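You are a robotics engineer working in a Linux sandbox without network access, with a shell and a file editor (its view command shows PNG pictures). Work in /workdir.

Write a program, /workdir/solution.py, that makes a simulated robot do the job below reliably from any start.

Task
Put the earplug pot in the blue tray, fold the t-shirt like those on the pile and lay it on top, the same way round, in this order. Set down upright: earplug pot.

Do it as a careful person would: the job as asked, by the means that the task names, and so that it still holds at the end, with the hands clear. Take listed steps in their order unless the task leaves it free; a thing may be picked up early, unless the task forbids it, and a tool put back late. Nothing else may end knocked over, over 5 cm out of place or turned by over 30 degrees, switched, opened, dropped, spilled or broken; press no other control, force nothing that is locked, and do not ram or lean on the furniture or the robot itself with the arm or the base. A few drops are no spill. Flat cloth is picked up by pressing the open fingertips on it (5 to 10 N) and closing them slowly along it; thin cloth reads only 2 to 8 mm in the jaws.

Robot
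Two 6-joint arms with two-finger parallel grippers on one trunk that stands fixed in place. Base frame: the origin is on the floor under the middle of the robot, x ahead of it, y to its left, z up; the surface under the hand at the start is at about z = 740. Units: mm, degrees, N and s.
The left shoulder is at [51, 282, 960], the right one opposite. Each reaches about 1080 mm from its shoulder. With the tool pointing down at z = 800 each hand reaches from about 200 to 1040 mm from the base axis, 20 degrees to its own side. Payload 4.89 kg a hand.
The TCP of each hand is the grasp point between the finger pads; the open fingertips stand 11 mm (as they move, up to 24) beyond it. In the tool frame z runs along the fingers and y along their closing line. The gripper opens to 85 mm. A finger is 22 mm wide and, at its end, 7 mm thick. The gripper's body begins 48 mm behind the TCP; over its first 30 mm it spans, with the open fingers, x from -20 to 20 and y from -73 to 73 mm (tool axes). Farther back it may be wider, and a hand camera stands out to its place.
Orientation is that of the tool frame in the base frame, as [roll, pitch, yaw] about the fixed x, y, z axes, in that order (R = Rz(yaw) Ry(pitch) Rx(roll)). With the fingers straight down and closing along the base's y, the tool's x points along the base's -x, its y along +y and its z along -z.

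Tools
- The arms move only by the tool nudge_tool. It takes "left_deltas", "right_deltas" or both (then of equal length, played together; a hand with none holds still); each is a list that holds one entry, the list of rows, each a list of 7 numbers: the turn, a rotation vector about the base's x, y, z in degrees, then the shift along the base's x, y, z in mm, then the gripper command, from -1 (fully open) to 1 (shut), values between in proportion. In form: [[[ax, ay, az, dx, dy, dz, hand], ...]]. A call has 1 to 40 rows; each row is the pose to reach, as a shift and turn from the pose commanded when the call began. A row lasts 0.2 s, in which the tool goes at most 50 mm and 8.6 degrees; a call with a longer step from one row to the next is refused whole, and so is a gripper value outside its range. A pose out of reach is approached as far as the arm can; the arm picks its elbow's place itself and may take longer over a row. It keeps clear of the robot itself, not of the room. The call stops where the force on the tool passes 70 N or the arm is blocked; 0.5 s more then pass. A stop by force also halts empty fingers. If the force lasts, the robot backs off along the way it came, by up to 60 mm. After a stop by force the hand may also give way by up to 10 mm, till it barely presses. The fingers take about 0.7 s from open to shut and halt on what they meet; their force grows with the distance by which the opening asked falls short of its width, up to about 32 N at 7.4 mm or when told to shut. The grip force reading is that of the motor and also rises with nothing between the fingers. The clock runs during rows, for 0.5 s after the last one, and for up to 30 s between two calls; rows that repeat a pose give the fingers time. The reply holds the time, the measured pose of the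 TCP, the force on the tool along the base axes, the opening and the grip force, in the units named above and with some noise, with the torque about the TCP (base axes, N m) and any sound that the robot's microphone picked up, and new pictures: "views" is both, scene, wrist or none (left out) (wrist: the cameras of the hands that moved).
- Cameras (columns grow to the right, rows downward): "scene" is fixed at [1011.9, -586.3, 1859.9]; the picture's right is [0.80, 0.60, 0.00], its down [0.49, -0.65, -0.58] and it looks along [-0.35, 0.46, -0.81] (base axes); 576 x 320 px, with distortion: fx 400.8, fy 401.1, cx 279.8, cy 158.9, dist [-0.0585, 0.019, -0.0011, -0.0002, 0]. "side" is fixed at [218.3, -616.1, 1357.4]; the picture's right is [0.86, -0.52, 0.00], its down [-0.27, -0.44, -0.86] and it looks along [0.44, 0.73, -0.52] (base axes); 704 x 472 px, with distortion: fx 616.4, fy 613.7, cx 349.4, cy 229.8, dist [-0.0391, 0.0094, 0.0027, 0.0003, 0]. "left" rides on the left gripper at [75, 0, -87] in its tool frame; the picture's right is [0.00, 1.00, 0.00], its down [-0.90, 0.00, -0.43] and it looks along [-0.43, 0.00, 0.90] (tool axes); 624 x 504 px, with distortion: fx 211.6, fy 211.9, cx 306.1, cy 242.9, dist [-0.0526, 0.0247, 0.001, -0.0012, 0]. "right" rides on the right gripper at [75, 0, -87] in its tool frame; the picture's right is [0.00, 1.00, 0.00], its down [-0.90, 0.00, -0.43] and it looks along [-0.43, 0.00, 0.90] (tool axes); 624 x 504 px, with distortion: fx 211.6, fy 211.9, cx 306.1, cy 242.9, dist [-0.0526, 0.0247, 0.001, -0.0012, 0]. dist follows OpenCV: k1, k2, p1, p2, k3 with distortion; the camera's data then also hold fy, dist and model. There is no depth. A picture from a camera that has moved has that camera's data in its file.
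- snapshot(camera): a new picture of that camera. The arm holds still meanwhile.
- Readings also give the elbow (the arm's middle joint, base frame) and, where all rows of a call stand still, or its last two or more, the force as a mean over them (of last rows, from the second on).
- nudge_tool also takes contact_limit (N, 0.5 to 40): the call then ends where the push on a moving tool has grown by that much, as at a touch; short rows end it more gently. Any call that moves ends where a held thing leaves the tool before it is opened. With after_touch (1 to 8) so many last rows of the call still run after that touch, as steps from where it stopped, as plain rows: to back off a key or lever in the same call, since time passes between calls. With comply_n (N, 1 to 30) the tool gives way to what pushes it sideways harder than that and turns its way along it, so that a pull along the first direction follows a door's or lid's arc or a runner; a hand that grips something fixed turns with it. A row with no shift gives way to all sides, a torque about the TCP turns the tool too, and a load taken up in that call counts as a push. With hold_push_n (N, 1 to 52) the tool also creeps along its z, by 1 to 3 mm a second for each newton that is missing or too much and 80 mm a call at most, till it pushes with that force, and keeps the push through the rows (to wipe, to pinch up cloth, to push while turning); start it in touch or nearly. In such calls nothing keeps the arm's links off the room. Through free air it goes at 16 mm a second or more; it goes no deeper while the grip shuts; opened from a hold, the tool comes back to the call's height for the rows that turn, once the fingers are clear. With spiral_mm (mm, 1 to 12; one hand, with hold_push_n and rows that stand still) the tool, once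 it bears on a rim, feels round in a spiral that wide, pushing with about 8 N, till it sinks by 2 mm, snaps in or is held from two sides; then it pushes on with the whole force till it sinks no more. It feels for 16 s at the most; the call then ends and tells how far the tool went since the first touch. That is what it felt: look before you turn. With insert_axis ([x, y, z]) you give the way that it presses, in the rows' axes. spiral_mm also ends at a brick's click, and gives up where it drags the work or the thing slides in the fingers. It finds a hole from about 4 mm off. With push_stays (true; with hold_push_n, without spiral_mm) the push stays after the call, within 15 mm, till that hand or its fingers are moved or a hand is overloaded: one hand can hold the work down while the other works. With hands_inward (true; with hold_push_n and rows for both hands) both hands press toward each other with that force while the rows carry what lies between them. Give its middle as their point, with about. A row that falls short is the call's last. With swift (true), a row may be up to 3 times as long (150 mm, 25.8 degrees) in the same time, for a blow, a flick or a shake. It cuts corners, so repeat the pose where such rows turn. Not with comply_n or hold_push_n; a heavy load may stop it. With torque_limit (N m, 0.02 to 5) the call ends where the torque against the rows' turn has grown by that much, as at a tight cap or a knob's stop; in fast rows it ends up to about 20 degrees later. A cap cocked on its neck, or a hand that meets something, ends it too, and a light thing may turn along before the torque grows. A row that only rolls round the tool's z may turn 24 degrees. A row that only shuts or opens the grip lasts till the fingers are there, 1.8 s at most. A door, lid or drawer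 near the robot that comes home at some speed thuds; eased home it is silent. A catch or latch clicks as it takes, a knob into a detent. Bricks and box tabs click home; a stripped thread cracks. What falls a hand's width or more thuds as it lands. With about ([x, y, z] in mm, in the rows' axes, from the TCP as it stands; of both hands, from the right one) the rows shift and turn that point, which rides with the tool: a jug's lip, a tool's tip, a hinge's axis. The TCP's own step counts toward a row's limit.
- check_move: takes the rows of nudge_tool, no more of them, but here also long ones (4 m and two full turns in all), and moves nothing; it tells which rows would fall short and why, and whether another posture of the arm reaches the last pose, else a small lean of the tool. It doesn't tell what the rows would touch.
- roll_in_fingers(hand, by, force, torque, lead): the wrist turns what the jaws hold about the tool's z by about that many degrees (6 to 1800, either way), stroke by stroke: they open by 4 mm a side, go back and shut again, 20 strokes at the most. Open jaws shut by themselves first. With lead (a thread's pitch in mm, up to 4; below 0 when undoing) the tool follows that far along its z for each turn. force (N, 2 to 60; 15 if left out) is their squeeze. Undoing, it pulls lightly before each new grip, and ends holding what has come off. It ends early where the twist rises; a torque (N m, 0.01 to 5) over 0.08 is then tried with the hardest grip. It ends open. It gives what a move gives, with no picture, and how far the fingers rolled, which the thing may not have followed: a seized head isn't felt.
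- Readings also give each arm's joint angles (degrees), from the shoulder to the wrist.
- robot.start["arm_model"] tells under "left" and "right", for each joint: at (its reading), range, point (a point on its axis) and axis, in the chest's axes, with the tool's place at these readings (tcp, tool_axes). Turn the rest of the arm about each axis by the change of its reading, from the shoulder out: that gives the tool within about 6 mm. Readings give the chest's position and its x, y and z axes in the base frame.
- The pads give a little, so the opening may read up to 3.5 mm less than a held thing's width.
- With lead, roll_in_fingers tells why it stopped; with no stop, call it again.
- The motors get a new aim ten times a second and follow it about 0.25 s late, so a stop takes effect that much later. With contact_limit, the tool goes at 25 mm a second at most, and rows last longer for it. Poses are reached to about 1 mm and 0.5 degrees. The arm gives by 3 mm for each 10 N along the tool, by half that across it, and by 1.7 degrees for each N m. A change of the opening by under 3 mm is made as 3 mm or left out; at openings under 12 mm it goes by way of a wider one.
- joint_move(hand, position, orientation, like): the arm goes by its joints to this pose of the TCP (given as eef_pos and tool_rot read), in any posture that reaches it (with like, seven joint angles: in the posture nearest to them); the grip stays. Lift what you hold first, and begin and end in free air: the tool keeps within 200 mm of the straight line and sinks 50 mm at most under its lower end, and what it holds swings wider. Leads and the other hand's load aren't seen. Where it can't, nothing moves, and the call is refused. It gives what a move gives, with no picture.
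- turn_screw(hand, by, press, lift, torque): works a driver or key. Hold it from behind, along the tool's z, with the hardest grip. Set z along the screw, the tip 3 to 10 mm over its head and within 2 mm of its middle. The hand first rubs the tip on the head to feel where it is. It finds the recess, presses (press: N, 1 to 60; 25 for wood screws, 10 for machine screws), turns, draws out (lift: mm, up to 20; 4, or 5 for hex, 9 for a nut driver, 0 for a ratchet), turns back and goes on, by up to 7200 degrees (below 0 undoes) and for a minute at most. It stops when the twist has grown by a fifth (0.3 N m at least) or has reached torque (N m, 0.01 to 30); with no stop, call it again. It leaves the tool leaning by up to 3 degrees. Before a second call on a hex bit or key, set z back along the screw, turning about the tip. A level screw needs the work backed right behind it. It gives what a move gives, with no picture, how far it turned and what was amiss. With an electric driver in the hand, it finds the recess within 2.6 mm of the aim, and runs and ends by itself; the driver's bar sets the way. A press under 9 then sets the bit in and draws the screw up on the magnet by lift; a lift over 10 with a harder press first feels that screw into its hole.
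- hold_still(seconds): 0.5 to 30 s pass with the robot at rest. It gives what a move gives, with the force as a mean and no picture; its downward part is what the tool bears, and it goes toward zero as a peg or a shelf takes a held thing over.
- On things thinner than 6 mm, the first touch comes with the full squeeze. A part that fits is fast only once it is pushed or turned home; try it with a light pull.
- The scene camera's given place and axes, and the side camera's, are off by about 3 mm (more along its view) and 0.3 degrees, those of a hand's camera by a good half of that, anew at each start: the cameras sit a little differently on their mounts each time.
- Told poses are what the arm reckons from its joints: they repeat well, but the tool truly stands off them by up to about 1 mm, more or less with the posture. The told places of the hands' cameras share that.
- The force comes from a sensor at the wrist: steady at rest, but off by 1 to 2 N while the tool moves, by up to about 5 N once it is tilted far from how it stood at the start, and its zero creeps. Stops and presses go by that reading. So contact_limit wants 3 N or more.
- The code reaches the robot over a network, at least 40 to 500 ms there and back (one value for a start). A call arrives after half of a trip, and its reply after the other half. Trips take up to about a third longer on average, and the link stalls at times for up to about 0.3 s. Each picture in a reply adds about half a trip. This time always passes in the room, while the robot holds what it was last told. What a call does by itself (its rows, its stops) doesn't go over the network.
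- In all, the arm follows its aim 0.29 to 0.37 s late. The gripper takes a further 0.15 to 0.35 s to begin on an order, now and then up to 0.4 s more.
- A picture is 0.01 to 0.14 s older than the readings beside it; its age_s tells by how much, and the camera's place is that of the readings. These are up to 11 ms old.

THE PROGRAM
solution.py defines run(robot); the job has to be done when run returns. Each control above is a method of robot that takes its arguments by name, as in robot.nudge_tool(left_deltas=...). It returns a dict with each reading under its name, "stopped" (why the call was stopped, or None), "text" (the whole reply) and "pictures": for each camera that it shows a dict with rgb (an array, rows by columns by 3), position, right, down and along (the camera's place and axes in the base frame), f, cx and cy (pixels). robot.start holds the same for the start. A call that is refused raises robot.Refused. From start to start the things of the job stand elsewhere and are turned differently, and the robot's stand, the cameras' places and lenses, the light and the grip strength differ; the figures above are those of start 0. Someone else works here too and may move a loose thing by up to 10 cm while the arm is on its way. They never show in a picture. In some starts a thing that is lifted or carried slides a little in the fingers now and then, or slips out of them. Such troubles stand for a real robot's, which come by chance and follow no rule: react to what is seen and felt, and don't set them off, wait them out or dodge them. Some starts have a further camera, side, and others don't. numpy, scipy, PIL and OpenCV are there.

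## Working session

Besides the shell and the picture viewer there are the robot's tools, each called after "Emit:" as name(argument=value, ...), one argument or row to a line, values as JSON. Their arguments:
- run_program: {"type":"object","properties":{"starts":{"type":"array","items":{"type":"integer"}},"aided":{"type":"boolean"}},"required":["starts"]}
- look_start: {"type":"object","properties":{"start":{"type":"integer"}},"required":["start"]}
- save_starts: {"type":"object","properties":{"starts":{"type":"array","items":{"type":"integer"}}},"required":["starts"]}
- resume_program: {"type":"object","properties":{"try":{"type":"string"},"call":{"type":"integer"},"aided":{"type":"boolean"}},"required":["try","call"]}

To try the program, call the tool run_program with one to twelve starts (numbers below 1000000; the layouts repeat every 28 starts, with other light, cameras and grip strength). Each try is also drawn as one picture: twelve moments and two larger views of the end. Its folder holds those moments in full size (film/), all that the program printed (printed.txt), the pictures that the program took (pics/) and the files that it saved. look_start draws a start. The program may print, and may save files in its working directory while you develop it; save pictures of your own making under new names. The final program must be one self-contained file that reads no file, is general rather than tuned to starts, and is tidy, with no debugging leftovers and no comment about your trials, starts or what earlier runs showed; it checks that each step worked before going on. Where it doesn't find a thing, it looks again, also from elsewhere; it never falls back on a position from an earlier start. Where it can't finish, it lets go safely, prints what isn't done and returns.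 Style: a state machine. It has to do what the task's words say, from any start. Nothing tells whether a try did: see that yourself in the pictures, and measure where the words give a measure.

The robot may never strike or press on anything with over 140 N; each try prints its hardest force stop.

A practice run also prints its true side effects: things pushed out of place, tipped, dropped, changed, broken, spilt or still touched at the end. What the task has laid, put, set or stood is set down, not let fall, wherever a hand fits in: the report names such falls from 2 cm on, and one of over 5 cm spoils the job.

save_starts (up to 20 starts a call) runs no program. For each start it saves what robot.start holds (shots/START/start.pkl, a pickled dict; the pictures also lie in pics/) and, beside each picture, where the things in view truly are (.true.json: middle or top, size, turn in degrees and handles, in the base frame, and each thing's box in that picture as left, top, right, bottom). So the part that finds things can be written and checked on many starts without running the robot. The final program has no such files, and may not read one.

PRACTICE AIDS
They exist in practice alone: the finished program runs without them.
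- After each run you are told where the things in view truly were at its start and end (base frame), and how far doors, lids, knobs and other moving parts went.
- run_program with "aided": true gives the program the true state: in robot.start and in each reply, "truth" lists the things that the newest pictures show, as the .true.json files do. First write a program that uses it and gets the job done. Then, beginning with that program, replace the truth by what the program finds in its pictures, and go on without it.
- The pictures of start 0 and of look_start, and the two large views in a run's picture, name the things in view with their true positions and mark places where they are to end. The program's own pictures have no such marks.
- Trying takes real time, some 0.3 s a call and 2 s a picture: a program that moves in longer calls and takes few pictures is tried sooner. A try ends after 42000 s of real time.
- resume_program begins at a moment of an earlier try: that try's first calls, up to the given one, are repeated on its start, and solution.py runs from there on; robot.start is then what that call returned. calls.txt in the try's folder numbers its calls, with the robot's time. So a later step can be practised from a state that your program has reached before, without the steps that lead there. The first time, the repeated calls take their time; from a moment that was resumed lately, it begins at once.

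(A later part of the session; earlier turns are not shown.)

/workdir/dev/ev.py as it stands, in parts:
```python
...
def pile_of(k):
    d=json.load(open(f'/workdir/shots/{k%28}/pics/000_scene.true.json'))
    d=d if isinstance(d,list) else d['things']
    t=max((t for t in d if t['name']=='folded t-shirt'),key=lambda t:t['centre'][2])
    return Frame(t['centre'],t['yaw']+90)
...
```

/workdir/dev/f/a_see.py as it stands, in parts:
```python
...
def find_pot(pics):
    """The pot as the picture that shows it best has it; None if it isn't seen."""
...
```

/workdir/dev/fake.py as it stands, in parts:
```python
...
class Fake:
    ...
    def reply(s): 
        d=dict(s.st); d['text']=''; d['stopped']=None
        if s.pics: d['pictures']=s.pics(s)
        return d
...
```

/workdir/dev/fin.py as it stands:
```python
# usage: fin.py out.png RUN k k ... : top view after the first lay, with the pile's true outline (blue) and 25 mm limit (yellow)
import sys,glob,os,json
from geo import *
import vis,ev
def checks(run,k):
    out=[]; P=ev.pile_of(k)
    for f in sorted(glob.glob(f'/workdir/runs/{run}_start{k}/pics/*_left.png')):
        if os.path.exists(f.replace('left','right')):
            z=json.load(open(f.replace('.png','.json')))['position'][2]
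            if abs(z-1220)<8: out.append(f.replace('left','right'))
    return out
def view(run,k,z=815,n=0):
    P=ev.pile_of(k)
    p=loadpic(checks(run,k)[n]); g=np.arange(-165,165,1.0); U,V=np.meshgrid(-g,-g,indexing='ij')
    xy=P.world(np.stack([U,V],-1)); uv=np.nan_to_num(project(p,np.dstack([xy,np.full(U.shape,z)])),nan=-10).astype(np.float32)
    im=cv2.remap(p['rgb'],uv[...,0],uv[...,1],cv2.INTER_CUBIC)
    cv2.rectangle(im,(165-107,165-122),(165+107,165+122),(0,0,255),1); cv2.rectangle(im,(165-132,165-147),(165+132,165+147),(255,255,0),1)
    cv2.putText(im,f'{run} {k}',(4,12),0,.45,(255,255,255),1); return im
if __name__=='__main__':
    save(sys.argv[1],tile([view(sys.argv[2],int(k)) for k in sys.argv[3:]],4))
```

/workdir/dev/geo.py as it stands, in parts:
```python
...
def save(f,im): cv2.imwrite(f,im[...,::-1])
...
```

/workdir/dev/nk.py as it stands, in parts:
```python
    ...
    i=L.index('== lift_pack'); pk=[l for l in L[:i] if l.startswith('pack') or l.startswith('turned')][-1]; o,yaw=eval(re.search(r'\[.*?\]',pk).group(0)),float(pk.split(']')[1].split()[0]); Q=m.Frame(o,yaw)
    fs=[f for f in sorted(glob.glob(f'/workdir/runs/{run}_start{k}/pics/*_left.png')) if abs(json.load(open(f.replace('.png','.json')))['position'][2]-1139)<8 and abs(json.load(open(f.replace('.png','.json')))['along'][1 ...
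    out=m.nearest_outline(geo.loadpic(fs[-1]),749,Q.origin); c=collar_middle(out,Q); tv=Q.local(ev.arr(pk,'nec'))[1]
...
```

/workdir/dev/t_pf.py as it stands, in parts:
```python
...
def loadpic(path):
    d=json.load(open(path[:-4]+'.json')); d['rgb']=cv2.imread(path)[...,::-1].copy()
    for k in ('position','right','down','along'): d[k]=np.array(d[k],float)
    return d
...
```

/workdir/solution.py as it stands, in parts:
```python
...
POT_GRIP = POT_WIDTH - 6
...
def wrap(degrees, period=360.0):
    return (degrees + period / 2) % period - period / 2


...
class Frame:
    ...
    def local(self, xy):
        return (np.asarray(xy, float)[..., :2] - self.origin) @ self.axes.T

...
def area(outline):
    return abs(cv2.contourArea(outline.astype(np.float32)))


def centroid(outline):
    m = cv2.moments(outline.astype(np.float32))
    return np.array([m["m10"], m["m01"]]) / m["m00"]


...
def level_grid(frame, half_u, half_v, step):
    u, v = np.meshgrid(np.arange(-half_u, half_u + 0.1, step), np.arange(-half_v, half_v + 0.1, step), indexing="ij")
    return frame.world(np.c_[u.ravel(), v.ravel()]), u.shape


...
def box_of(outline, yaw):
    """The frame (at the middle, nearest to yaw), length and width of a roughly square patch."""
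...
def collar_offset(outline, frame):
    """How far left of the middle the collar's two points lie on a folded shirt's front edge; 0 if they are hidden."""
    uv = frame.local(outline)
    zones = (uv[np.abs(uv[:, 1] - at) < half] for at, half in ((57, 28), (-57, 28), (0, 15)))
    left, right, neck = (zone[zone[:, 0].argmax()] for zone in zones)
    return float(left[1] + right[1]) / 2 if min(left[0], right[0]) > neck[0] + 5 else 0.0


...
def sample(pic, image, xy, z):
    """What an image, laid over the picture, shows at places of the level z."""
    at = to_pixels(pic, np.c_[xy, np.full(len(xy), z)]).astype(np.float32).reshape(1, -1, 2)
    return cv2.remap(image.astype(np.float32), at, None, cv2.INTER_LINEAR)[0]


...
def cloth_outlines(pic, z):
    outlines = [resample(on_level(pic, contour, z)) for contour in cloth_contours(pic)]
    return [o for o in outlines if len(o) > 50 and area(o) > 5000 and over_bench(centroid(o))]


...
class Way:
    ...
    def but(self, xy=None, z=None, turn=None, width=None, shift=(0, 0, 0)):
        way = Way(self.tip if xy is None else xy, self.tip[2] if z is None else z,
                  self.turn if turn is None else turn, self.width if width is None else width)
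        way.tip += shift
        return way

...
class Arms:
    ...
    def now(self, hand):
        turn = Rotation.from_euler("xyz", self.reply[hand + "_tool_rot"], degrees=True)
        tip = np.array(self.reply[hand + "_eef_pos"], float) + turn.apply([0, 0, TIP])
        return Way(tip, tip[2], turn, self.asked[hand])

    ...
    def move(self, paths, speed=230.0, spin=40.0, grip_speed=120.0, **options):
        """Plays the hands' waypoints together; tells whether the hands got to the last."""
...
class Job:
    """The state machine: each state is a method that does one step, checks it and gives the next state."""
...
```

Emit:
run_program(
  starts=[141,143,145,147,150,153,155,156,158,160,162,163],
)

```text
start 141: the program ran to its end; ended at 228 s after 72 calls; force stops 0; side effects: none; picture: runs/030_start141/film.png
truly, at the start (base frame, mm): earplug pot middle [820.0, -6.0, 766.0], turned -150.0 degrees; tray top [698.0, -205.0, 744.0], turned -90.0 degrees; small t-shirt middle [680.0, 362.0, 742.0], its own corners (two of the hem, then the upper outer ends) [[417.0, 185.0, 742.0], [424.0, 549.0, 742.0], [813.0, 633.0, 743.0], [801.0, 85.0, 742.0]], the middle of its top edge [904.0, 357.0, 742.0], 100% lying open; folded t-shirt middle [482.0, -114.0, 792.0], turned -91.0 degrees; folded t-shirt middle [487.0, -108.0, 771.0], turned -90.0 degrees; folded t-shirt middle [480.0, -117.0, 750.0], turned -92.0 degrees; blue tray middle [698.0, -205.0, 757.0], turned -90.0 degrees
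truly, at the end (base frame, mm): earplug pot middle [699.0, -206.0, 770.0], turned -34.0 degrees; tray top [698.0, -205.0, 744.0], turned -90.0 degrees; small t-shirt middle [479.0, -114.0, 816.0], its own corners (two of the hem, then the upper outer ends) [[578.0, -43.0, 807.0], [555.0, -178.0, 812.0], [533.0, -87.0, 808.0], [540.0, -157.0, 829.0]], the middle of its top edge [608.0, -120.0, 795.0], 29% lying open; folded t-shirt middle [482.0, -114.0, 792.0], turned -91.0 degrees; folded t-shirt middle [487.0, -108.0, 771.0], turned -90.0 degrees; folded t-shirt middle [480.0, -117.0, 750.0], turned -92.0 degrees; blue tray middle [698.0, -205.0, 757.0], turned -90.0 degrees
Done.

start 143: the program ran to its end; ended at 146 s after 44 calls; force stops 0; side effects: none; picture: runs/030_start143/film.png
truly, at the start (base frame, mm): earplug pot middle [638.0, -101.0, 766.0], turned 96.0 degrees; tray top [863.0, -170.0, 744.0], turned -84.0 degrees; small t-shirt middle [686.0, 234.0, 742.0], its own corners (two of the hem, then the upper outer ends) [[418.0, 65.0, 742.0], [435.0, 429.0, 742.0], [826.0, 503.0, 743.0], [800.0, -46.0, 742.0]], the middle of its top edge [910.0, 224.0, 742.0], 100% lying open; folded t-shirt middle [521.0, -281.0, 792.0], turned -85.0 degrees; folded t-shirt middle [528.0, -271.0, 771.0], turned -84.0 degrees; folded t-shirt middle [524.0, -280.0, 750.0], turned -87.0 degrees; blue tray middle [863.0, -170.0, 757.0], turned -84.0 degrees
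truly, at the end (base frame, mm): earplug pot middle [861.0, -169.0, 770.0], turned 76.0 degrees; tray top [863.0, -170.0, 744.0], turned -84.0 degrees; small t-shirt middle [517.0, -287.0, 814.0], its own corners (two of the hem, then the upper outer ends) [[619.0, -225.0, 810.0], [626.0, -339.0, 807.0], [559.0, -246.0, 810.0], [565.0, -320.0, 824.0]], the middle of its top edge [643.0, -275.0, 800.0], 28% lying open; folded t-shirt middle [521.0, -281.0, 792.0], turned -85.0 degrees; folded t-shirt middle [528.0, -271.0, 771.0], turned -84.0 degrees; folded t-shirt middle [524.0, -280.0, 750.0], turned -87.0 degrees
Done.

start 145: the program ran to its end; ended at 160 s after 42 calls; force stops 0; side effects: none; picture: runs/030_start145/film.png
truly, at the start (base frame, mm): earplug pot middle [928.0, -233.0, 766.0], turned -62.0 degrees; tray top [754.0, -304.0, 744.0], turned 75.0 degrees; small t-shirt middle [633.0, 183.0, 742.0], its own corners (two of the hem, then the upper outer ends) [[367.0, 10.0, 742.0], [380.0, 374.0, 742.0], [770.0, 452.0, 743.0], [750.0, -96.0, 743.0]], the middle of its top edge [857.0, 174.0, 742.0], 100% lying open; folded t-shirt middle [520.0, -308.0, 792.0], turned -88.0 degrees; folded t-shirt middle [527.0, -300.0, 771.0], turned -87.0 degrees; folded t-shirt middle [520.0, -309.0, 750.0], turned -89.0 degrees; blue tray middle [754.0, -304.0, 757.0], turned 75.0 degrees
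truly, at the end (base frame, mm): earplug pot middle [755.0, -305.0, 770.0], turned -62.0 degrees; tray top [754.0, -304.0, 744.0], turned 75.0 degrees; small t-shirt middle [512.0, -310.0, 813.0], its own corners (two of the hem, then the upper outer ends) [[619.0, -250.0, 807.0], [623.0, -353.0, 809.0], [544.0, -256.0, 814.0], [548.0, -364.0, 817.0]], the middle of its top edge [638.0, -299.0, 802.0], 27% lying open; folded t-shirt middle [520.0, -308.0, 792.0], turned -88.0 degrees; folded t-shirt middle [527.0, -300.0, 771.0], turned -87.0 degrees; folded t-shirt middle [520.0, -309.0, 750.0], turned -89.0 degrees; blue tray middle [754.0, -304.0, 757.0], turned 75.0 degrees
Done.

start 147: the program ran to its end; ended at 144 s after 43 calls; force stops 0; side effects: none; picture: runs/030_start147/film.png
truly, at the start (base frame, mm): earplug pot middle [898.0, -224.0, 766.0], turned -129.0 degrees; tray top [803.0, -370.0, 744.0], turned -75.0 degrees; small t-shirt middle [703.0, 130.0, 742.0], its own corners (two of the hem, then the upper outer ends) [[437.0, -44.0, 742.0], [450.0, 321.0, 742.0], [839.0, 399.0, 743.0], [820.0, -149.0, 743.0]], the middle of its top edge [927.0, 122.0, 742.0], 100% lying open; folded t-shirt middle [578.0, -292.0, 792.0], turned -92.0 degrees; folded t-shirt middle [582.0, -288.0, 771.0], turned -91.0 degrees; folded t-shirt middle [577.0, -296.0, 750.0], turned -93.0 degrees; blue tray middle [803.0, -370.0, 757.0], turned -75.0 degrees
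truly, at the end (base frame, mm): earplug pot middle [801.0, -367.0, 770.0], turned -129.0 degrees; tray top [803.0, -370.0, 744.0], turned -75.0 degrees; small t-shirt middle [576.0, -292.0, 814.0], its own corners (two of the hem, then the upper outer ends) [[679.0, -240.0, 807.0], [665.0, -359.0, 808.0], [625.0, -254.0, 818.0], [639.0, -336.0, 821.0]], the middle of its top edge [704.0, -293.0, 795.0], 29% lying open; folded t-shirt middle [578.0, -292.0, 792.0], turned -92.0 degrees; folded t-shirt middle [582.0, -288.0, 771.0], turned -91.0 degrees; folded t-shirt middle [577.0, -296.0, 750.0], turned -93.0 degrees; blue tray middle [803.0, -370.0, 757.0], turned -75.0 degrees
Done.

start 150: the program ran to its end; ended at 154 s after 43 calls; force stops 0; side effects: none; picture: runs/030_start150/film.png
truly, at the start (base frame, mm): earplug pot middle [686.0, -187.0, 766.0], turned -9.0 degrees; tray top [916.0, -151.0, 744.0], turned 82.0 degrees; small t-shirt middle [685.0, 170.0, 742.0], its own corners (two of the hem, then the upper outer ends) [[437.0, -28.0, 742.0], [414.0, 336.0, 742.0], [794.0, 452.0, 743.0], [829.0, -96.0, 743.0]], the middle of its top edge [909.0, 184.0, 742.0], 100% lying open; folded t-shirt middle [585.0, -369.0, 792.0], turned -104.0 degrees; folded t-shirt middle [590.0, -372.0, 771.0], turned -103.0 degrees; folded t-shirt middle [583.0, -375.0, 750.0], turned -106.0 degrees
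truly, at the end (base frame, mm): earplug pot middle [918.0, -150.0, 770.0], turned -9.0 degrees; tray top [916.0, -151.0, 744.0], turned 82.0 degrees; small t-shirt middle [579.0, -369.0, 814.0], its own corners (two of the hem, then the upper outer ends) [[684.0, -351.0, 816.0], [648.0, -449.0, 810.0], [646.0, -354.0, 816.0], [630.0, -421.0, 820.0]], the middle of its top edge [709.0, -396.0, 793.0], 30% lying open; folded t-shirt middle [585.0, -369.0, 792.0], turned -104.0 degrees; folded t-shirt middle [590.0, -372.0, 771.0], turned -103.0 degrees; folded t-shirt middle [583.0, -375.0, 750.0], turned -106.0 degrees
Done.

start 153: the program ran to its end; ended at 148 s after 43 calls; force stops 0; side effects: none; picture: runs/030_start153/film.png
truly, at the start (base frame, mm): earplug pot middle [827.0, -234.0, 766.0], turned 160.0 degrees; tray top [824.0, -370.0, 744.0], turned -78.0 degrees; small t-shirt middle [689.0, 161.0, 742.0], its own corners (two of the hem, then the upper outer ends) [[430.0, -23.0, 742.0], [428.0, 342.0, 742.0], [815.0, 436.0, 743.0], [817.0, -113.0, 742.0]], the middle of its top edge [913.0, 162.0, 742.0], 100% lying open; folded t-shirt middle [588.0, -362.0, 792.0], turned -92.0 degrees; folded t-shirt middle [593.0, -358.0, 771.0], turned -91.0 degrees; folded t-shirt middle [587.0, -366.0, 750.0], turned -93.0 degrees; blue tray middle [824.0, -370.0, 757.0], turned -78.0 degrees
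truly, at the end (base frame, mm): earplug pot middle [820.0, -367.0, 770.0], turned 179.0 degrees; tray top [824.0, -370.0, 744.0], turned -78.0 degrees; small t-shirt middle [585.0, -368.0, 814.0], its own corners (two of the hem, then the upper outer ends) [[687.0, -311.0, 810.0], [684.0, -427.0, 809.0], [621.0, -327.0, 808.0], [635.0, -422.0, 824.0]], the middle of its top edge [713.0, -378.0, 796.0], 29% lying open; folded t-shirt middle [588.0, -362.0, 792.0], turned -92.0 degrees; folded t-shirt middle [593.0, -358.0, 771.0], turned -91.0 degrees; folded t-shirt middle [587.0, -366.0, 750.0], turned -93.0 degrees; blue tray middle [824.0, -370.0, 757.0], turned -78.0 degrees
Done.

start 155: the program ran to its end; ended at 207 s after 71 calls; force stops 0; side effects: none; picture: runs/030_start155/film.png
truly, at the start (base frame, mm): earplug pot middle [750.0, 69.0, 766.0], turned 49.0 degrees; tray top [850.0, -153.0, 744.0], turned -83.0 degrees; small t-shirt middle [739.0, 346.0, 742.0], its own corners (two of the hem, then the upper outer ends) [[477.0, 167.0, 742.0], [482.0, 532.0, 742.0], [870.0, 618.0, 743.0], [862.0, 70.0, 743.0]], the middle of its top edge [963.0, 343.0, 742.0], 100% lying open; folded t-shirt middle [615.0, -150.0, 792.0], turned -92.0 degrees; folded t-shirt middle [619.0, -146.0, 771.0], turned -91.0 degrees; folded t-shirt middle [614.0, -154.0, 750.0], turned -94.0 degrees; blue tray middle [850.0, -153.0, 757.0], turned -83.0 degrees
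truly, at the end (base frame, mm): earplug pot middle [848.0, -153.0, 770.0], turned -146.0 degrees; tray top [850.0, -153.0, 744.0], turned -83.0 degrees; small t-shirt middle [612.0, -153.0, 815.0], its own corners (two of the hem, then the upper outer ends) [[727.0, -105.0, 810.0], [717.0, -218.0, 814.0], [658.0, -119.0, 814.0], [647.0, -204.0, 831.0]], the middle of its top edge [736.0, -162.0, 801.0], 27% lying open; folded t-shirt middle [615.0, -150.0, 792.0], turned -92.0 degrees; folded t-shirt middle [619.0, -146.0, 771.0], turned -91.0 degrees; folded t-shirt middle [614.0, -154.0, 750.0], turned -94.0 degrees; blue tray middle [850.0, -153.0, 757.0], turned -83.0 degrees
Done.

start 156: the program ran to its end; ended at 150 s after 45 calls; force stops 0; side effects: none; picture: runs/030_start156/film.png
truly, at the start (base frame, mm): earplug pot middle [861.0, -18.0, 766.0], turned 122.0 degrees; tray top [900.0, -129.0, 744.0], turned -69.0 degrees; small t-shirt middle [787.0, 339.0, 742.0], its own corners (two of the hem, then the upper outer ends) [[520.0, 168.0, 742.0], [535.0, 533.0, 742.0], [925.0, 608.0, 742.0], [902.0, 60.0, 742.0]], the middle of its top edge [1011.0, 330.0, 742.0], 100% lying open; folded t-shirt middle [632.0, -161.0, 792.0], turned -84.0 degrees; folded t-shirt middle [639.0, -150.0, 771.0], turned -82.0 degrees; folded t-shirt middle [635.0, -159.0, 750.0], turned -85.0 degrees
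truly, at the end (base frame, mm): earplug pot middle [903.0, -125.0, 770.0], turned 115.0 degrees; tray top [900.0, -129.0, 744.0], turned -69.0 degrees; small t-shirt middle [623.0, -154.0, 813.0], its own corners (two of the hem, then the upper outer ends) [[717.0, -70.0, 807.0], [736.0, -192.0, 806.0], [666.0, -108.0, 808.0], [682.0, -189.0, 821.0]], the middle of its top edge [748.0, -130.0, 803.0], 29% lying open; folded t-shirt middle [632.0, -161.0, 792.0], turned -84.0 degrees; folded t-shirt middle [639.0, -150.0, 771.0], turned -82.0 degrees; folded t-shirt middle [635.0, -159.0, 750.0], turned -85.0 degrees; blue tray middle [900.0, -129.0, 757.0], turned -69.0 degrees
Done.

start 158: the program ran to its end; ended at 154 s after 44 calls; force stops 0; side effects: none; picture: runs/030_start158/film.png
truly, at the start (base frame, mm): earplug pot middle [797.0, -28.0, 766.0], turned 109.0 degrees; tray top [850.0, -225.0, 744.0], turned -103.0 degrees; small t-shirt middle [751.0, 267.0, 742.0], its own corners (two of the hem, then the upper outer ends) [[474.0, 113.0, 742.0], [512.0, 475.0, 742.0], [906.0, 527.0, 743.0], [848.0, -19.0, 743.0]], the middle of its top edge [974.0, 243.0, 742.0], 100% lying open; folded t-shirt middle [620.0, -241.0, 792.0], turned -85.0 degrees; folded t-shirt middle [627.0, -231.0, 771.0], turned -84.0 degrees; folded t-shirt middle [622.0, -239.0, 750.0], turned -86.0 degrees; blue tray middle [850.0, -225.0, 757.0], turned -103.0 degrees
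truly, at the end (base frame, mm): earplug pot middle [851.0, -223.0, 770.0], turned 107.0 degrees; tray top [850.0, -225.0, 744.0], turned -103.0 degrees; small t-shirt middle [608.0, -239.0, 817.0], its own corners (two of the hem, then the upper outer ends) [[715.0, -190.0, 808.0], [713.0, -284.0, 812.0], [647.0, -194.0, 817.0], [652.0, -274.0, 839.0]], the middle of its top edge [732.0, -223.0, 804.0], 27% lying open; folded t-shirt middle [620.0, -241.0, 792.0], turned -85.0 degrees; folded t-shirt middle [627.0, -231.0, 771.0], turned -84.0 degrees; folded t-shirt middle [622.0, -239.0, 750.0], turned -86.0 degrees; blue tray middle [850.0, -225.0, 757.0], turned -103.0 degrees
Done.

start 160: the program ran to its end; ended at 141 s after 45 calls; force stops 0; side effects: none; picture: runs/030_start160/film.png
truly, at the start (base frame, mm): earplug pot middle [694.0, -4.0, 766.0], turned 165.0 degrees; tray top [829.0, -222.0, 744.0], turned -144.0 degrees; small t-shirt middle [705.0, 279.0, 742.0], its own corners (two of the hem, then the upper outer ends) [[455.0, 84.0, 742.0], [437.0, 449.0, 742.0], [818.0, 560.0, 743.0], [845.0, 11.0, 743.0]], the middle of its top edge [929.0, 290.0, 742.0], 100% lying open; folded t-shirt middle [569.0, -213.0, 792.0], turned -91.0 degrees; folded t-shirt middle [574.0, -207.0, 771.0], turned -90.0 degrees; folded t-shirt middle [567.0, -215.0, 750.0], turned -92.0 degrees; blue tray middle [829.0, -222.0, 757.0], turned -144.0 degrees
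truly, at the end (base frame, mm): earplug pot middle [827.0, -227.0, 770.0], turned 166.0 degrees; tray top [829.0, -222.0, 744.0], turned -144.0 degrees; small t-shirt middle [555.0, -217.0, 813.0], its own corners (two of the hem, then the upper outer ends) [[661.0, -174.0, 808.0], [654.0, -272.0, 809.0], [589.0, -176.0, 812.0], [607.0, -253.0, 822.0]], the middle of its top edge [687.0, -213.0, 803.0], 29% lying open; folded t-shirt middle [569.0, -213.0, 792.0], turned -91.0 degrees; folded t-shirt middle [574.0, -207.0, 771.0], turned -90.0 degrees; folded t-shirt middle [567.0, -215.0, 750.0], turned -92.0 degrees; blue tray middle [829.0, -222.0, 757.0], turned -144.0 degrees
Done.

start 162: the program ran to its end; ended at 153 s after 45 calls; force stops 0; side effects: none; picture: runs/030_start162/film.png
truly, at the start (base frame, mm): earplug pot middle [867.0, -132.0, 766.0], turned -180.0 degrees; tray top [804.0, -275.0, 744.0], turned -95.0 degrees; small t-shirt middle [622.0, 222.0, 742.0], its own corners (two of the hem, then the upper outer ends) [[359.0, 44.0, 742.0], [366.0, 409.0, 742.0], [754.0, 494.0, 743.0], [744.0, -55.0, 743.0]], the middle of its top edge [846.0, 217.0, 742.0], 100% lying open; folded t-shirt middle [543.0, -157.0, 792.0], turned -112.0 degrees; folded t-shirt middle [549.0, -155.0, 771.0], turned -111.0 degrees; folded t-shirt middle [541.0, -157.0, 750.0], turned -114.0 degrees; blue tray middle [804.0, -275.0, 757.0], turned -95.0 degrees; carton middle [1000.0, -350.0, 810.0], turned -94.0 degrees
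truly, at the end (base frame, mm): earplug pot middle [802.0, -274.0, 770.0], turned 180.0 degrees; tray top [804.0, -275.0, 744.0], turned -95.0 degrees; small t-shirt middle [535.0, -158.0, 815.0], its own corners (two of the hem, then the upper outer ends) [[651.0, -147.0, 810.0], [603.0, -249.0, 810.0], [598.0, -147.0, 813.0], [573.0, -215.0, 827.0]], the middle of its top edge [656.0, -201.0, 802.0], 29% lying open; folded t-shirt middle [543.0, -157.0, 792.0], turned -112.0 degrees; folded t-shirt middle [549.0, -155.0, 771.0], turned -111.0 degrees; folded t-shirt middle [541.0, -157.0, 750.0], turned -114.0 degrees; blue tray middle [804.0, -275.0, 757.0], turned -95.0 degrees
Done.

start 163: the program ran to its end; ended at 143 s after 44 calls; force stops 0; side effects: none; picture: runs/030_start163/film.png
truly, at the start (base frame, mm): earplug pot middle [717.0, -14.0, 766.0], turned -116.0 degrees; tray top [716.0, -133.0, 744.0], turned -80.0 degrees; small t-shirt middle [641.0, 387.0, 742.0], its own corners (two of the hem, then the upper outer ends) [[375.0, 213.0, 742.0], [388.0, 578.0, 742.0], [777.0, 656.0, 743.0], [758.0, 108.0, 743.0]], the middle of its top edge [865.0, 379.0, 742.0], 100% lying open; folded t-shirt middle [470.0, -53.0, 792.0], turned -88.0 degrees; folded t-shirt middle [478.0, -46.0, 771.0], turned -87.0 degrees; folded t-shirt middle [470.0, -54.0, 750.0], turned -90.0 degrees; blue tray middle [716.0, -133.0, 757.0], turned -80.0 degrees
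truly, at the end (base frame, mm): earplug pot middle [717.0, -131.0, 770.0], turned -76.0 degrees; tray top [716.0, -133.0, 744.0], turned -80.0 degrees; small t-shirt middle [459.0, -53.0, 815.0], its own corners (two of the hem, then the upper outer ends) [[557.0, -9.0, 812.0], [564.0, -119.0, 807.0], [504.0, -28.0, 818.0], [519.0, -80.0, 814.0]], the middle of its top edge [582.0, -38.0, 804.0], 28% lying open; folded t-shirt middle [470.0, -53.0, 792.0], turned -88.0 degrees; folded t-shirt middle [478.0, -46.0, 771.0], turned -87.0 degrees; folded t-shirt middle [470.0, -54.0, 750.0], turned -90.0 degrees; blue tray middle [716.0, -133.0, 757.0], turned -80.0 degrees
Done.
```

```bash
cd /workdir/dev; cp /workdir/solution.py solution_030.py; cp -r f f_030; python fin.py o.png 030 141 143 145 147 150 153 155 156 158 160 162 163 | tail -15 | cut -c1-200; python ex2.py 030 | tail -20 | cut -c1-200; python ex.py 030 | tail -20 | cut -c1-200
```

```text
030 145.0   0.5  -0.9   1.2 234.7 207.1  -7.9  10.5  -0.7   2.4   2.3   3.0  -4.3 207.1   2.6 206.9   7.1 -122.2
030 147.0  -2.1  -0.6   1.1 236.1 207.9 -10.4  10.4  -0.5   0.7   0.0   3.0  -0.7 201.4   3.2 218.1   4.1 -118.6
030 150.0  -2.4  -0.2   0.3 235.3 207.5 -10.4  10.9  -0.9   1.7  -2.7   3.0   2.4 203.6   0.6 216.1   2.9 -123.3
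030 153.0  -4.9  -1.4   1.2 238.6 209.9 -13.4   9.9  -0.6   0.7   0.0   3.0  -4.5 206.8  -3.0 221.9  -8.6 -114.0
030 155.0   1.2  -2.5   0.5 236.9 208.6  -6.7   8.2  -1.0   1.0   0.0   3.0  -4.0 210.4  -4.2 209.7   0.3 -125.3
030 156.0  -1.8   0.4   1.6 235.2 206.9 -10.6  10.1  -0.5   3.8   4.0   3.0   2.3 207.3  16.2 224.5  16.9 -120.4
030 158.0  -1.6   0.5   1.3 236.6 208.0 -10.1  11.4  -0.5   3.3   3.7   3.0   2.0 207.2   7.1 205.3   0.4 -128.6
030 160.0  -3.8  -4.7   1.3 236.2 208.2 -11.7   5.7  -0.5   1.0   1.4   3.0  -9.7 210.8  -4.9 213.9  15.0 -129.5
030 162.0  -3.4  -0.3   0.6 238.0 209.7 -11.5  13.8  -1.0   1.0   1.1   3.0  -1.7 206.6   0.1 216.6  -7.3 -122.6
030 163.0  -1.9  -3.2   0.9 234.6 207.0  -9.7  10.1  -0.7   2.7   1.9   3.0   1.3 203.4   0.5 216.6  -5.3 -120.1
      k   boxU  boxV boxYaw  L     W    prU   prV  prYaw meanU meanV  n   foldV foldW shV  shW  laidYaw backM
mean 152.8  -1.9  -1.4   1.0 236.2 208.1 -10.1  10.0  -0.7   1.9   1.3   3.0  -1.4 206.7   1.0 215.3   1.0 -122.3
sd     7.2   1.7   1.5   0.4   1.3   1.1   1.7   1.9   0.2   1.2   1.8   0.0   3.7   2.7   6.0   6.1   8.3   4.1
[[ 1.    0.1  -0.04  0.13  0.24  0.14 -0.29]
 [ 0.1   1.    0.79  0.03  0.68  0.72  0.17]
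 [-0.04  0.79  1.   -0.02  0.61  0.4   0.26]
 [ 0.13  0.03 -0.02  1.    0.03  0.38 -0.13]
 [ 0.24  0.68  0.61  0.03  1.    0.62  0.14]
 [ 0.14  0.72  0.4   0.38  0.62  1.    0.01]
 [-0.29  0.17  0.26 -0.13  0.14  0.01  1.  ]]
030   141   252   207   261  -115  -122  -119  -123   131    26     5    -1   107  -104   482  -114    -1
030   143   241   209   251  -118  -123  -123  -124   124    13    -1    -2   104  -120   521  -281     5
030   145   239   205   248  -118  -119  -117  -120   129    12     5     2   106  -108   520  -308     2
030   147   243   199   252  -120  -121  -121  -122   127    19     8     0   112  -106   578  -292    -2
030   150   253   202   262  -124  -127  -126  -129   124    20     7    -0   109  -107   585  -369   -14
030   153   240   205   248  -120  -125  -127  -127   119    15    -6    -3   108  -114   589  -362    -2
030   155   238   203   244  -112  -115  -115  -115   132    17    -4    -1   102  -109   615  -150    -2
030   156   242   208   250  -127  -124  -119  -128   126     5    15     3   128  -101   632  -161     6
030   158   240   198   247  -122  -124  -121  -125   123     8     9     2   110  -102   620  -241     5
030   160   247   211   256  -130  -132  -131  -132   123     7    -1     2   102  -115   569  -213    -1
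030   162   243   200   251  -125  -130  -128  -130   122    11     5     2   108  -108   543  -157   -22
030   163   241   205   249  -122  -125  -126  -127   119     6    14     0   109  -109   470   -53     2
        k     L     W   Lptp  backL backM backR umin umax  prU   prV  prYaw vmax  vmin  px py pyaw
mean   153   243   204   252  -121  -124  -123  -125   125    13     5     0   109  -109   560  -225    -2
sd     7.2   4.7   3.7   5.3   4.8   4.5   4.7   4.6   4.0   6.1   6.3   1.8   6.6   5.2  51.0  96.0   7.9
```

View /workdir/dev/o.png

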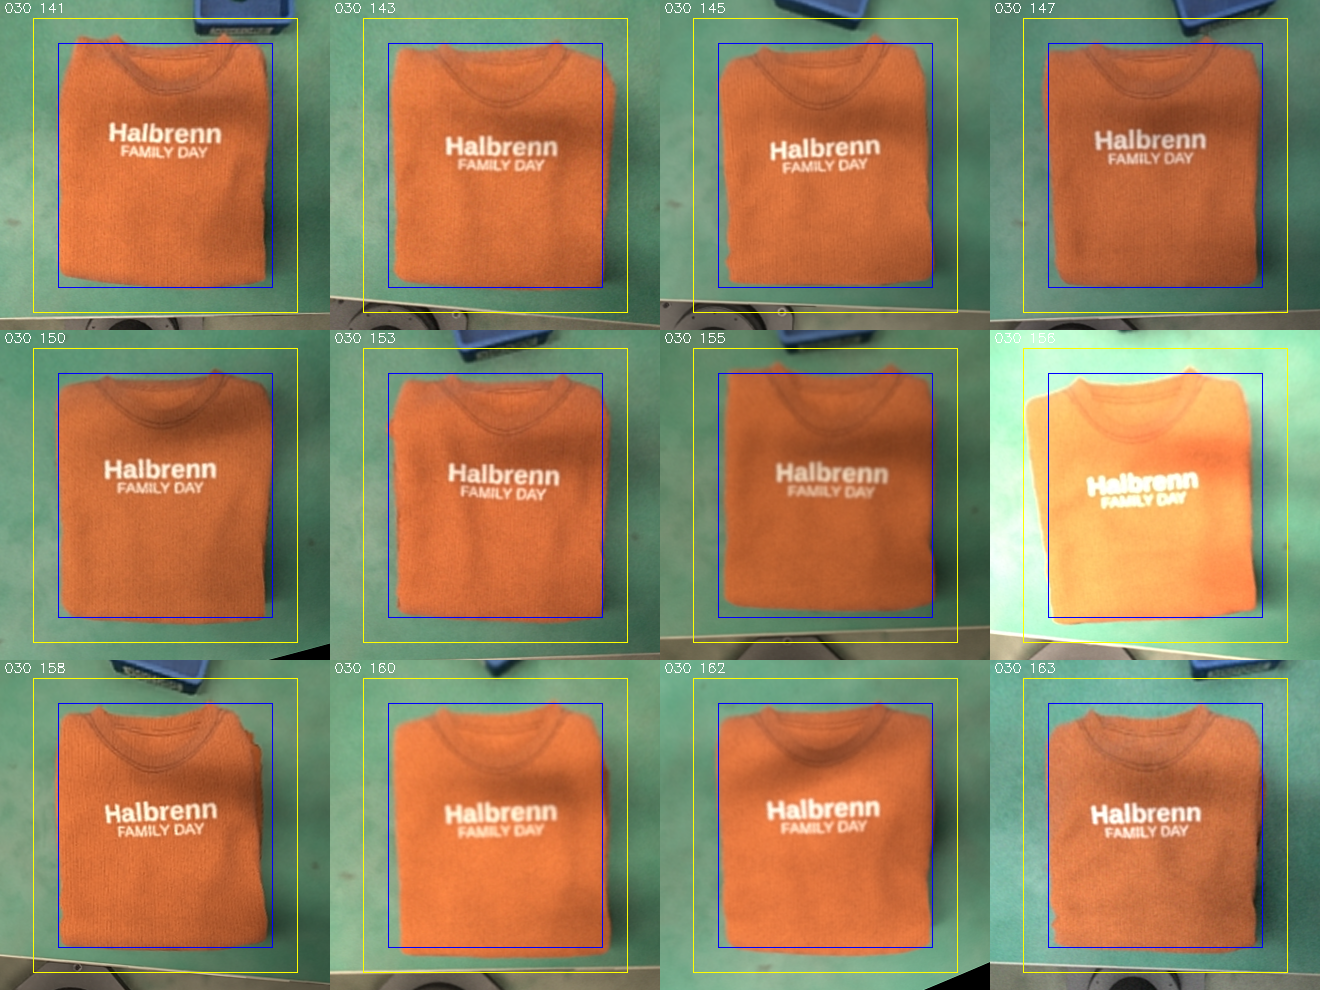

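View /workdir/runs/030_start141/film.png

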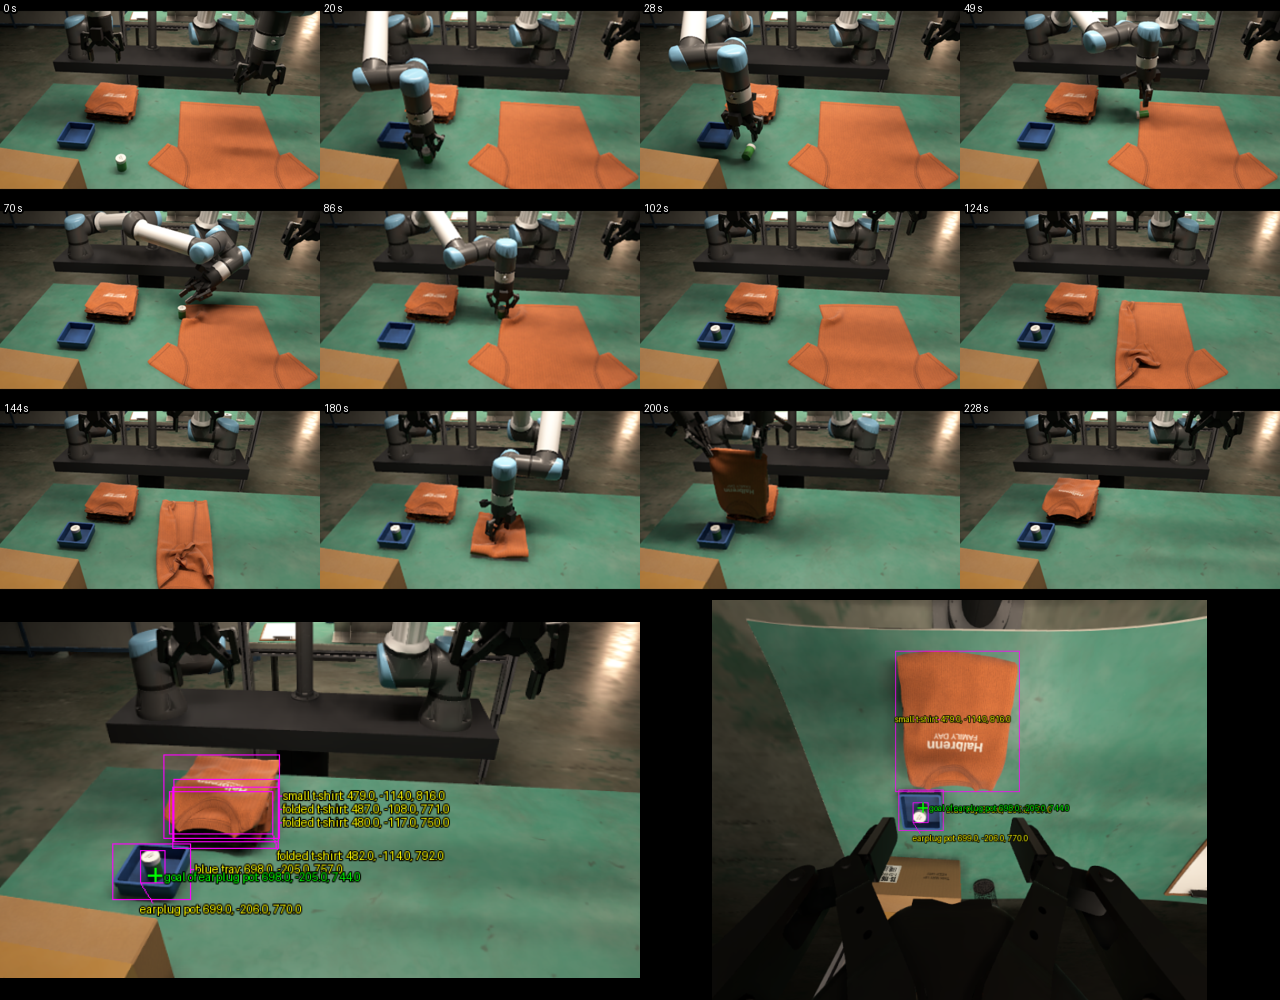

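```bash
cd /workdir/dev; for k in 141 155; do ls /workdir/runs/030_start$k; head -45 /workdir/runs/030_start$k/calls.txt | awk '{printf "%s:%s ",$1,$2}'; echo; python - <<E
from nk2 import *
import json
for f in sorted(glob.glob('/workdir/runs/030_start$k/pics/*_right.png'))[:22]:
    p=loadpic(f); q=m.find_pot([p])
    print(os.path.basename(f),np.round(p['position']),q and (np.round(q.xy),q.lying))
E
done
```

```text
calls.txt
film
film.png
pics
printed.txt
solution.py
1:2.4 2:4.8 3:8.6 4:10.4 5:12.3 6:13.9 7:17.2 8:20.5 9:22.2 10:25.8 11:28.1 12:29.7 13:32.9 14:34.8 15:39.3 16:40.4 17:43.5 18:47.0 19:49.0 20:50.6 21:52.9 22:56.0 23:58.0 24:61.7 25:63.0 26:66.1 27:69.6 28:72.2 29:74.6 30:77.2 31:78.9 32:80.5 33:83.8 34:86.0 35:90.5 36:92.2 37:95.1 38:98.4 39:101.5 40:105.3 41:109.0 42:111.9 43:115.7 44:121.0 45:124.1 
000_right.png [ 517.  -90. 1118.] (array([818.,  -7.]), None)
001_right.png [ 454. -274. 1160.] None
002_right.png [ 454. -112. 1160.] (array([820.,  -9.]), None)
003_right.png [743.  -3. 938.] (array([816., -15.]), None)
004_right.png [742. -15. 919.] (array([794., -58.]), None)
005_right.png [720. -58. 938.] (array([792., -59.]), None)
006_right.png [718. -59. 919.] (array([792., -60.]), None)
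010_right.png [ 680. -120.  915.] (array([771., -65.]), 176)
011_right.png [ 680. -121.  990.] (array([771., -63.]), 172)
012_right.png [698. -51. 929.] (array([771., -63.]), 170)
013_right.png [698. -50. 909.] (array([770., -65.]), 166)
021_right.png [552. 124. 935.] (array([533., 196.]), 284)
022_right.png [553. 123. 929.] (array([535., 196.]), 284)
023_right.png [554. 124. 910.] (array([534., 196.]), 282)
032_right.png [509. 243. 956.] (array([534., 191.]), None)
033_right.png [507. 232. 963.] None
037_right.png [461. 192. 939.] (array([532., 190.]), None)
038_right.png [457. 192. 918.] (array([532., 191.]), None)
042_right.png [ 629. -206.  938.] (array([ 745., -208.]), None)
045_right.png [ 626. -204.  947.] (array([ 702., -206.]), None)
046_right.png [ 453. -115. 1161.] (array([ 701., -207.]), None)
054_right.png [ 453. -114. 1160.] (array([ 702., -208.]), None)
calls.txt
film
film.png
pics
printed.txt
solution.py
1:2.2 2:4.9 3:8.0 4:9.1 5:12.1 6:14.0 7:16.5 8:19.7 9:22.5 10:23.9 11:26.7 12:28.4 13:31.7 14:32.9 15:35.6 16:38.7 17:40.6 18:41.8 19:43.9 20:46.6 21:48.9 22:52.4 23:53.3 24:55.4 25:58.6 26:59.9 27:61.8 28:64.3 29:65.8 30:67.0 31:70.0 32:72.5 33:76.8 34:78.1 35:80.8 36:83.9 37:86.6 38:90.1 39:93.5 40:96.2 41:99.7 42:104.2 43:107.5 44:111.6 45:115.4 
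000_right.png [ 476. -106. 1152.] None
001_right.png [ 586. -308. 1160.] (array([752.,  67.]), None)
002_right.png [ 588. -148. 1161.] (array([753.,  70.]), None)
003_right.png [679.  71. 938.] (array([753.,  68.]), None)
004_right.png [679.  69. 920.] (array([752.,  69.]), None)
008_right.png [ 764. -118.  916.] (array([786., -76.]), 232)
009_right.png [ 764. -119.  990.] (array([765., -55.]), 232)
010_right.png [ 720. -113.  930.] (array([767., -53.]), 234)
011_right.png [ 725. -114.  908.] (array([767., -53.]), 234)
019_right.png [615. 112. 935.] (array([588., 179.]), 294)
020_right.png [620. 111. 929.] (array([588., 178.]), 292)
021_right.png [617. 109. 909.] (array([589., 179.]), 292)
030_right.png [562. 219. 968.] (array([585., 176.]), None)
031_right.png [560. 216. 968.] (array([584., 175.]), None)
034_right.png [511. 176. 938.] (array([587., 172.]), None)
035_right.png [513. 172. 918.] (array([587., 172.]), None)
039_right.png [ 785. -152.  942.] (array([ 900., -155.]), None)
042_right.png [ 778. -153.  949.] (array([ 852., -155.]), None)
043_right.png [ 586. -152. 1160.] (array([ 854., -154.]), None)
051_right.png [ 587. -152. 1160.] (array([ 856., -153.]), None)
057_right.png [ 587. -153. 1160.] (array([ 855., -154.]), None)
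064_right.png [ 587. -152. 1160.] (array([ 855., -155.]), None)
```

```bash
cd /workdir/dev; ls /workdir/runs/030_start141/pics | grep png | sed -n 12,26p | tr '\n' ' '; echo; ls /workdir/runs/030_start155/pics | grep png | sed -n 8,24p | tr '\n' ' '; cat /workdir/runs/030_start141/printed.txt; python - <<'E'
from PIL import Image
L=['141/pics/006_right','141/pics/010_right','141/pics/010_scene','155/pics/004_right','155/pics/008_right','155/pics/008_scene']
o=Image.new('RGB',(1248,672))
for i,n in enumerate(L):
    im=Image.open(f'/workdir/runs/030_start{n}.png').convert('RGB'); im.thumbnail((416,336)); o.paste(im,(416*(i%3),336*(i//3)))
o.save('o.png')
E
```

```text
004_right.png 005_left.png 005_right.png 005_scene.png 006_right.png 010_right.png 010_scene.png 011_right.png 011_scene.png 012_left.png 012_right.png 012_scene.png 013_right.png 021_right.png 021_scene.png 
002_scene.png 003_left.png 003_right.png 003_scene.png 004_right.png 008_right.png 008_scene.png 009_right.png 009_scene.png 010_left.png 010_right.png 010_scene.png 011_right.png 019_right.png 019_scene.png 020_left.png 020_right.png Done.
```

View /workdir/dev/o.png

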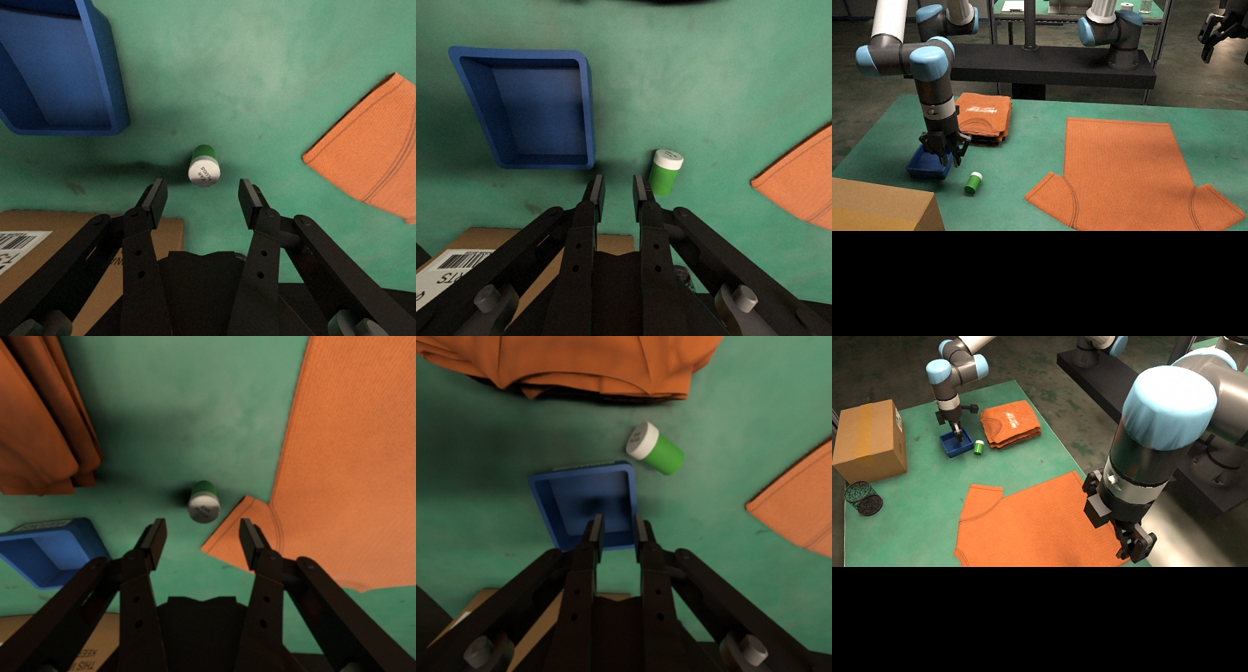

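```bash
cd /workdir/dev; python - <<'E'
s=open('solution_030.py').read()
s+='''

def run(robot):
    job = Job(robot)
    a = job.arms
    def show(tag):
        r = a.reply
        print(tag, r["time"], r["right_eef_pos"], r["right_grip_width"], r["right_grasp_force"], r["right_wrist_force"], r.get("stopped"))
    show("gripped")
    a.asked["right"] = POT_GRIP
    up = a.now("right").but(shift=(0, 0, 47))
    a.move({"right": [up, up.but(xy=(850, -153))]}, speed=150)
    show("carried")
    print(a.reply["text"][:700])
'''
open('/workdir/solution.py','w').write(s)
E
```

```text
(no output)
```

Emit:
resume_program(
  try="030_start155",
  call=6,
)

```text
start 155: the program ran to its end; ended at 17 s after 1 calls; force stops 0; side effects: ww plugs is still touched; picture: runs/031_start155/film.png
truly, at the start (base frame, mm): earplug pot middle [750.0, 69.0, 766.0], turned 49.0 degrees; tray top [850.0, -153.0, 744.0], turned -83.0 degrees; small t-shirt middle [739.0, 346.0, 742.0], its own corners (two of the hem, then the upper outer ends) [[477.0, 167.0, 742.0], [482.0, 532.0, 742.0], [870.0, 618.0, 743.0], [862.0, 70.0, 743.0]], the middle of its top edge [963.0, 343.0, 742.0], 100% lying open; folded t-shirt middle [615.0, -150.0, 792.0], turned -92.0 degrees; folded t-shirt middle [619.0, -146.0, 771.0], turned -91.0 degrees; folded t-shirt middle [614.0, -154.0, 750.0], turned -94.0 degrees; blue tray middle [850.0, -153.0, 757.0], turned -83.0 degrees
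truly, at the end (base frame, mm): earplug pot middle [848.0, -154.0, 813.0], turned 54.0 degrees; tray top [850.0, -153.0, 744.0], turned -83.0 degrees; small t-shirt middle [739.0, 346.0, 742.0], its own corners (two of the hem, then the upper outer ends) [[477.0, 167.0, 742.0], [482.0, 532.0, 742.0], [870.0, 618.0, 743.0], [862.0, 70.0, 743.0]], the middle of its top edge [963.0, 343.0, 742.0], 100% lying open; blue tray middle [850.0, -153.0, 757.0], turned -83.0 degrees; folded t-shirt middle [615.0, -150.0, 792.0], turned -92.0 degrees; folded t-shirt middle [619.0, -146.0, 771.0], turned -91.0 degrees; folded t-shirt middle [614.0, -154.0, 750.0], turned -94.0 degrees; carton middle [1150.0, -250.0, 810.0], turned -94.0 degrees; pen pot middle [1200.0, 0.0, 789.0], turned -90.0 degrees
gripped 14.0 [751.9, 69.7, 781.2] 33.1 29.4 [-0.1, 0.4, 0.3] None
carried 16.9 [849.7, -153.1, 828.5] 32.8 28.5 [-0.3, 0.5, 0.5] None
time: 16.9
left_eef_pos: [674.9, 520.2, 1103.0]
left_tool_rot: [180.0, 0.1, 180.0]
left_wrist_force: [-0.2, -0.1, -0.1]
left_ft_torque: [0.03, -0.01, 0.0]
left_grip_width: 85.3
left_grasp_force: 0.2
left_joint angles: [-21.7, 15.9, 0.0, 77.5, 93.6, 90.0, -21.7]
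left_elbow: [171.0, 457.1, 1369.2]
right_eef_pos: [849.7, -153.1, 828.5]
right_tool_rot: [179.7, -0.1, 179.9]
right_wrist_force: [-0.3, 0.5, 0.5]
right_ft_torque: [-0.05, -0.03, 0.0]
right_grip_width: 32.8
right_grasp_force: 28.5
right_joint angles: [9.3, 55.9, 0.0, 53.1, 108.9, 89.7, 9.4]
right_elbow: [406.0, -356.0, 1198.1]
right joints allow a turn about the tool's z of: [160.0, -180.0]
chest position: [0.1, 0.1, 960.0]
chest axes:
```

```bash
cd /workdir/dev; cp solution_030.py /workdir/solution.py; cat > pk2.py <<'E'
from nk2 import *
from PIL import Image
run=sys.argv[1]; ks=sys.argv[2:]
o=Image.new('RGB',(330*4,330*((len(ks)+3)//4)))
for i,k in enumerate(ks):
    F=sorted(glob.glob(f'/workdir/runs/{run}_start{k}/pics/*_left.png'))
    best=None
    for f in F:
        p=loadpic(f)
        if abs(p['position'][2]-1140)>5: continue
        O=[q for q in m.cloth_outlines(p,749) if 35e3<m.area(q)<80e3 and np.linalg.norm(m.centroid(q)-p['position'][:2])<150]
        if O: best=p,O[0],f
    p,O,f=best; P=ev.pile_of(int(k))
    fr,L,W=m.box_of(O,P.yaw+180); c=m.collar_offset(O,fr)
    print(k,os.path.basename(f),round(L),round(W),'yaw off',round(m.wrap(fr.yaw-P.yaw-180),1),'collar',round(c,1),np.round(fr.origin))
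    xy,sh=m.level_grid(fr,164.5,164.5,1); im=np.zeros((*sh,3),np.uint8)
    for r in range(0,sh[0],30):
        q=xy.reshape(*sh,2)[r:r+30]; im[r:r+30]=m.sample(p,p['rgb'],q.reshape(-1,2),749).reshape(len(q),sh[1],3)
    im=np.ascontiguousarray(im[::-1,::-1]); uv=fr.local(O); cv2.polylines(im,[np.c_[164.5-uv[:,1],164.5-uv[:,0]].astype(np.int32)],True,(0,0,255))
    cv2.line(im,(int(164.5-c),0),(int(164.5-c),60),(255,0,255)); cv2.putText(im,k,(2,14),0,.5,(255,255,255))
    o.paste(Image.fromarray(im),(330*(i%4),330*(i//4)))
o.save('o.png')
E
python pk2.py 030 141 143 145 147 150 153 155 156 158 160 162 163
```

```text
141 071_left.png 252 207 yaw off -1.3 collar -1.0 [640. 180.]
143 038_left.png 241 209 yaw off -0.8 collar -5.7 [661. 127.]
145 036_left.png 239 205 yaw off 2.1 collar -3.2 [659. 147.]
147 037_left.png 243 199 yaw off 0.8 collar -5.6 [695. 106.]
150 037_left.png 253 202 yaw off -2.7 collar -8.4 [700. 146.]
153 036_left.png 240 205 yaw off 1.2 collar 2.8 [694. 115.]
155 069_left.png 238 203 yaw off 1.0 collar 0.2 [666. 160.]
156 040_left.png 242 208 yaw off 2.3 collar 3.4 [642. 158.]
158 039_left.png 240 198 yaw off 0.9 collar 0.4 [684.  87.]
160 039_left.png 247 211 yaw off 0.8 collar -5.5 [658. 167.]
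162 040_left.png 243 200 yaw off -6.0 collar -4.6 [696. 218.]
163 038_left.png 241 205 yaw off -6.3 collar -2.4 [587. 247.]
```

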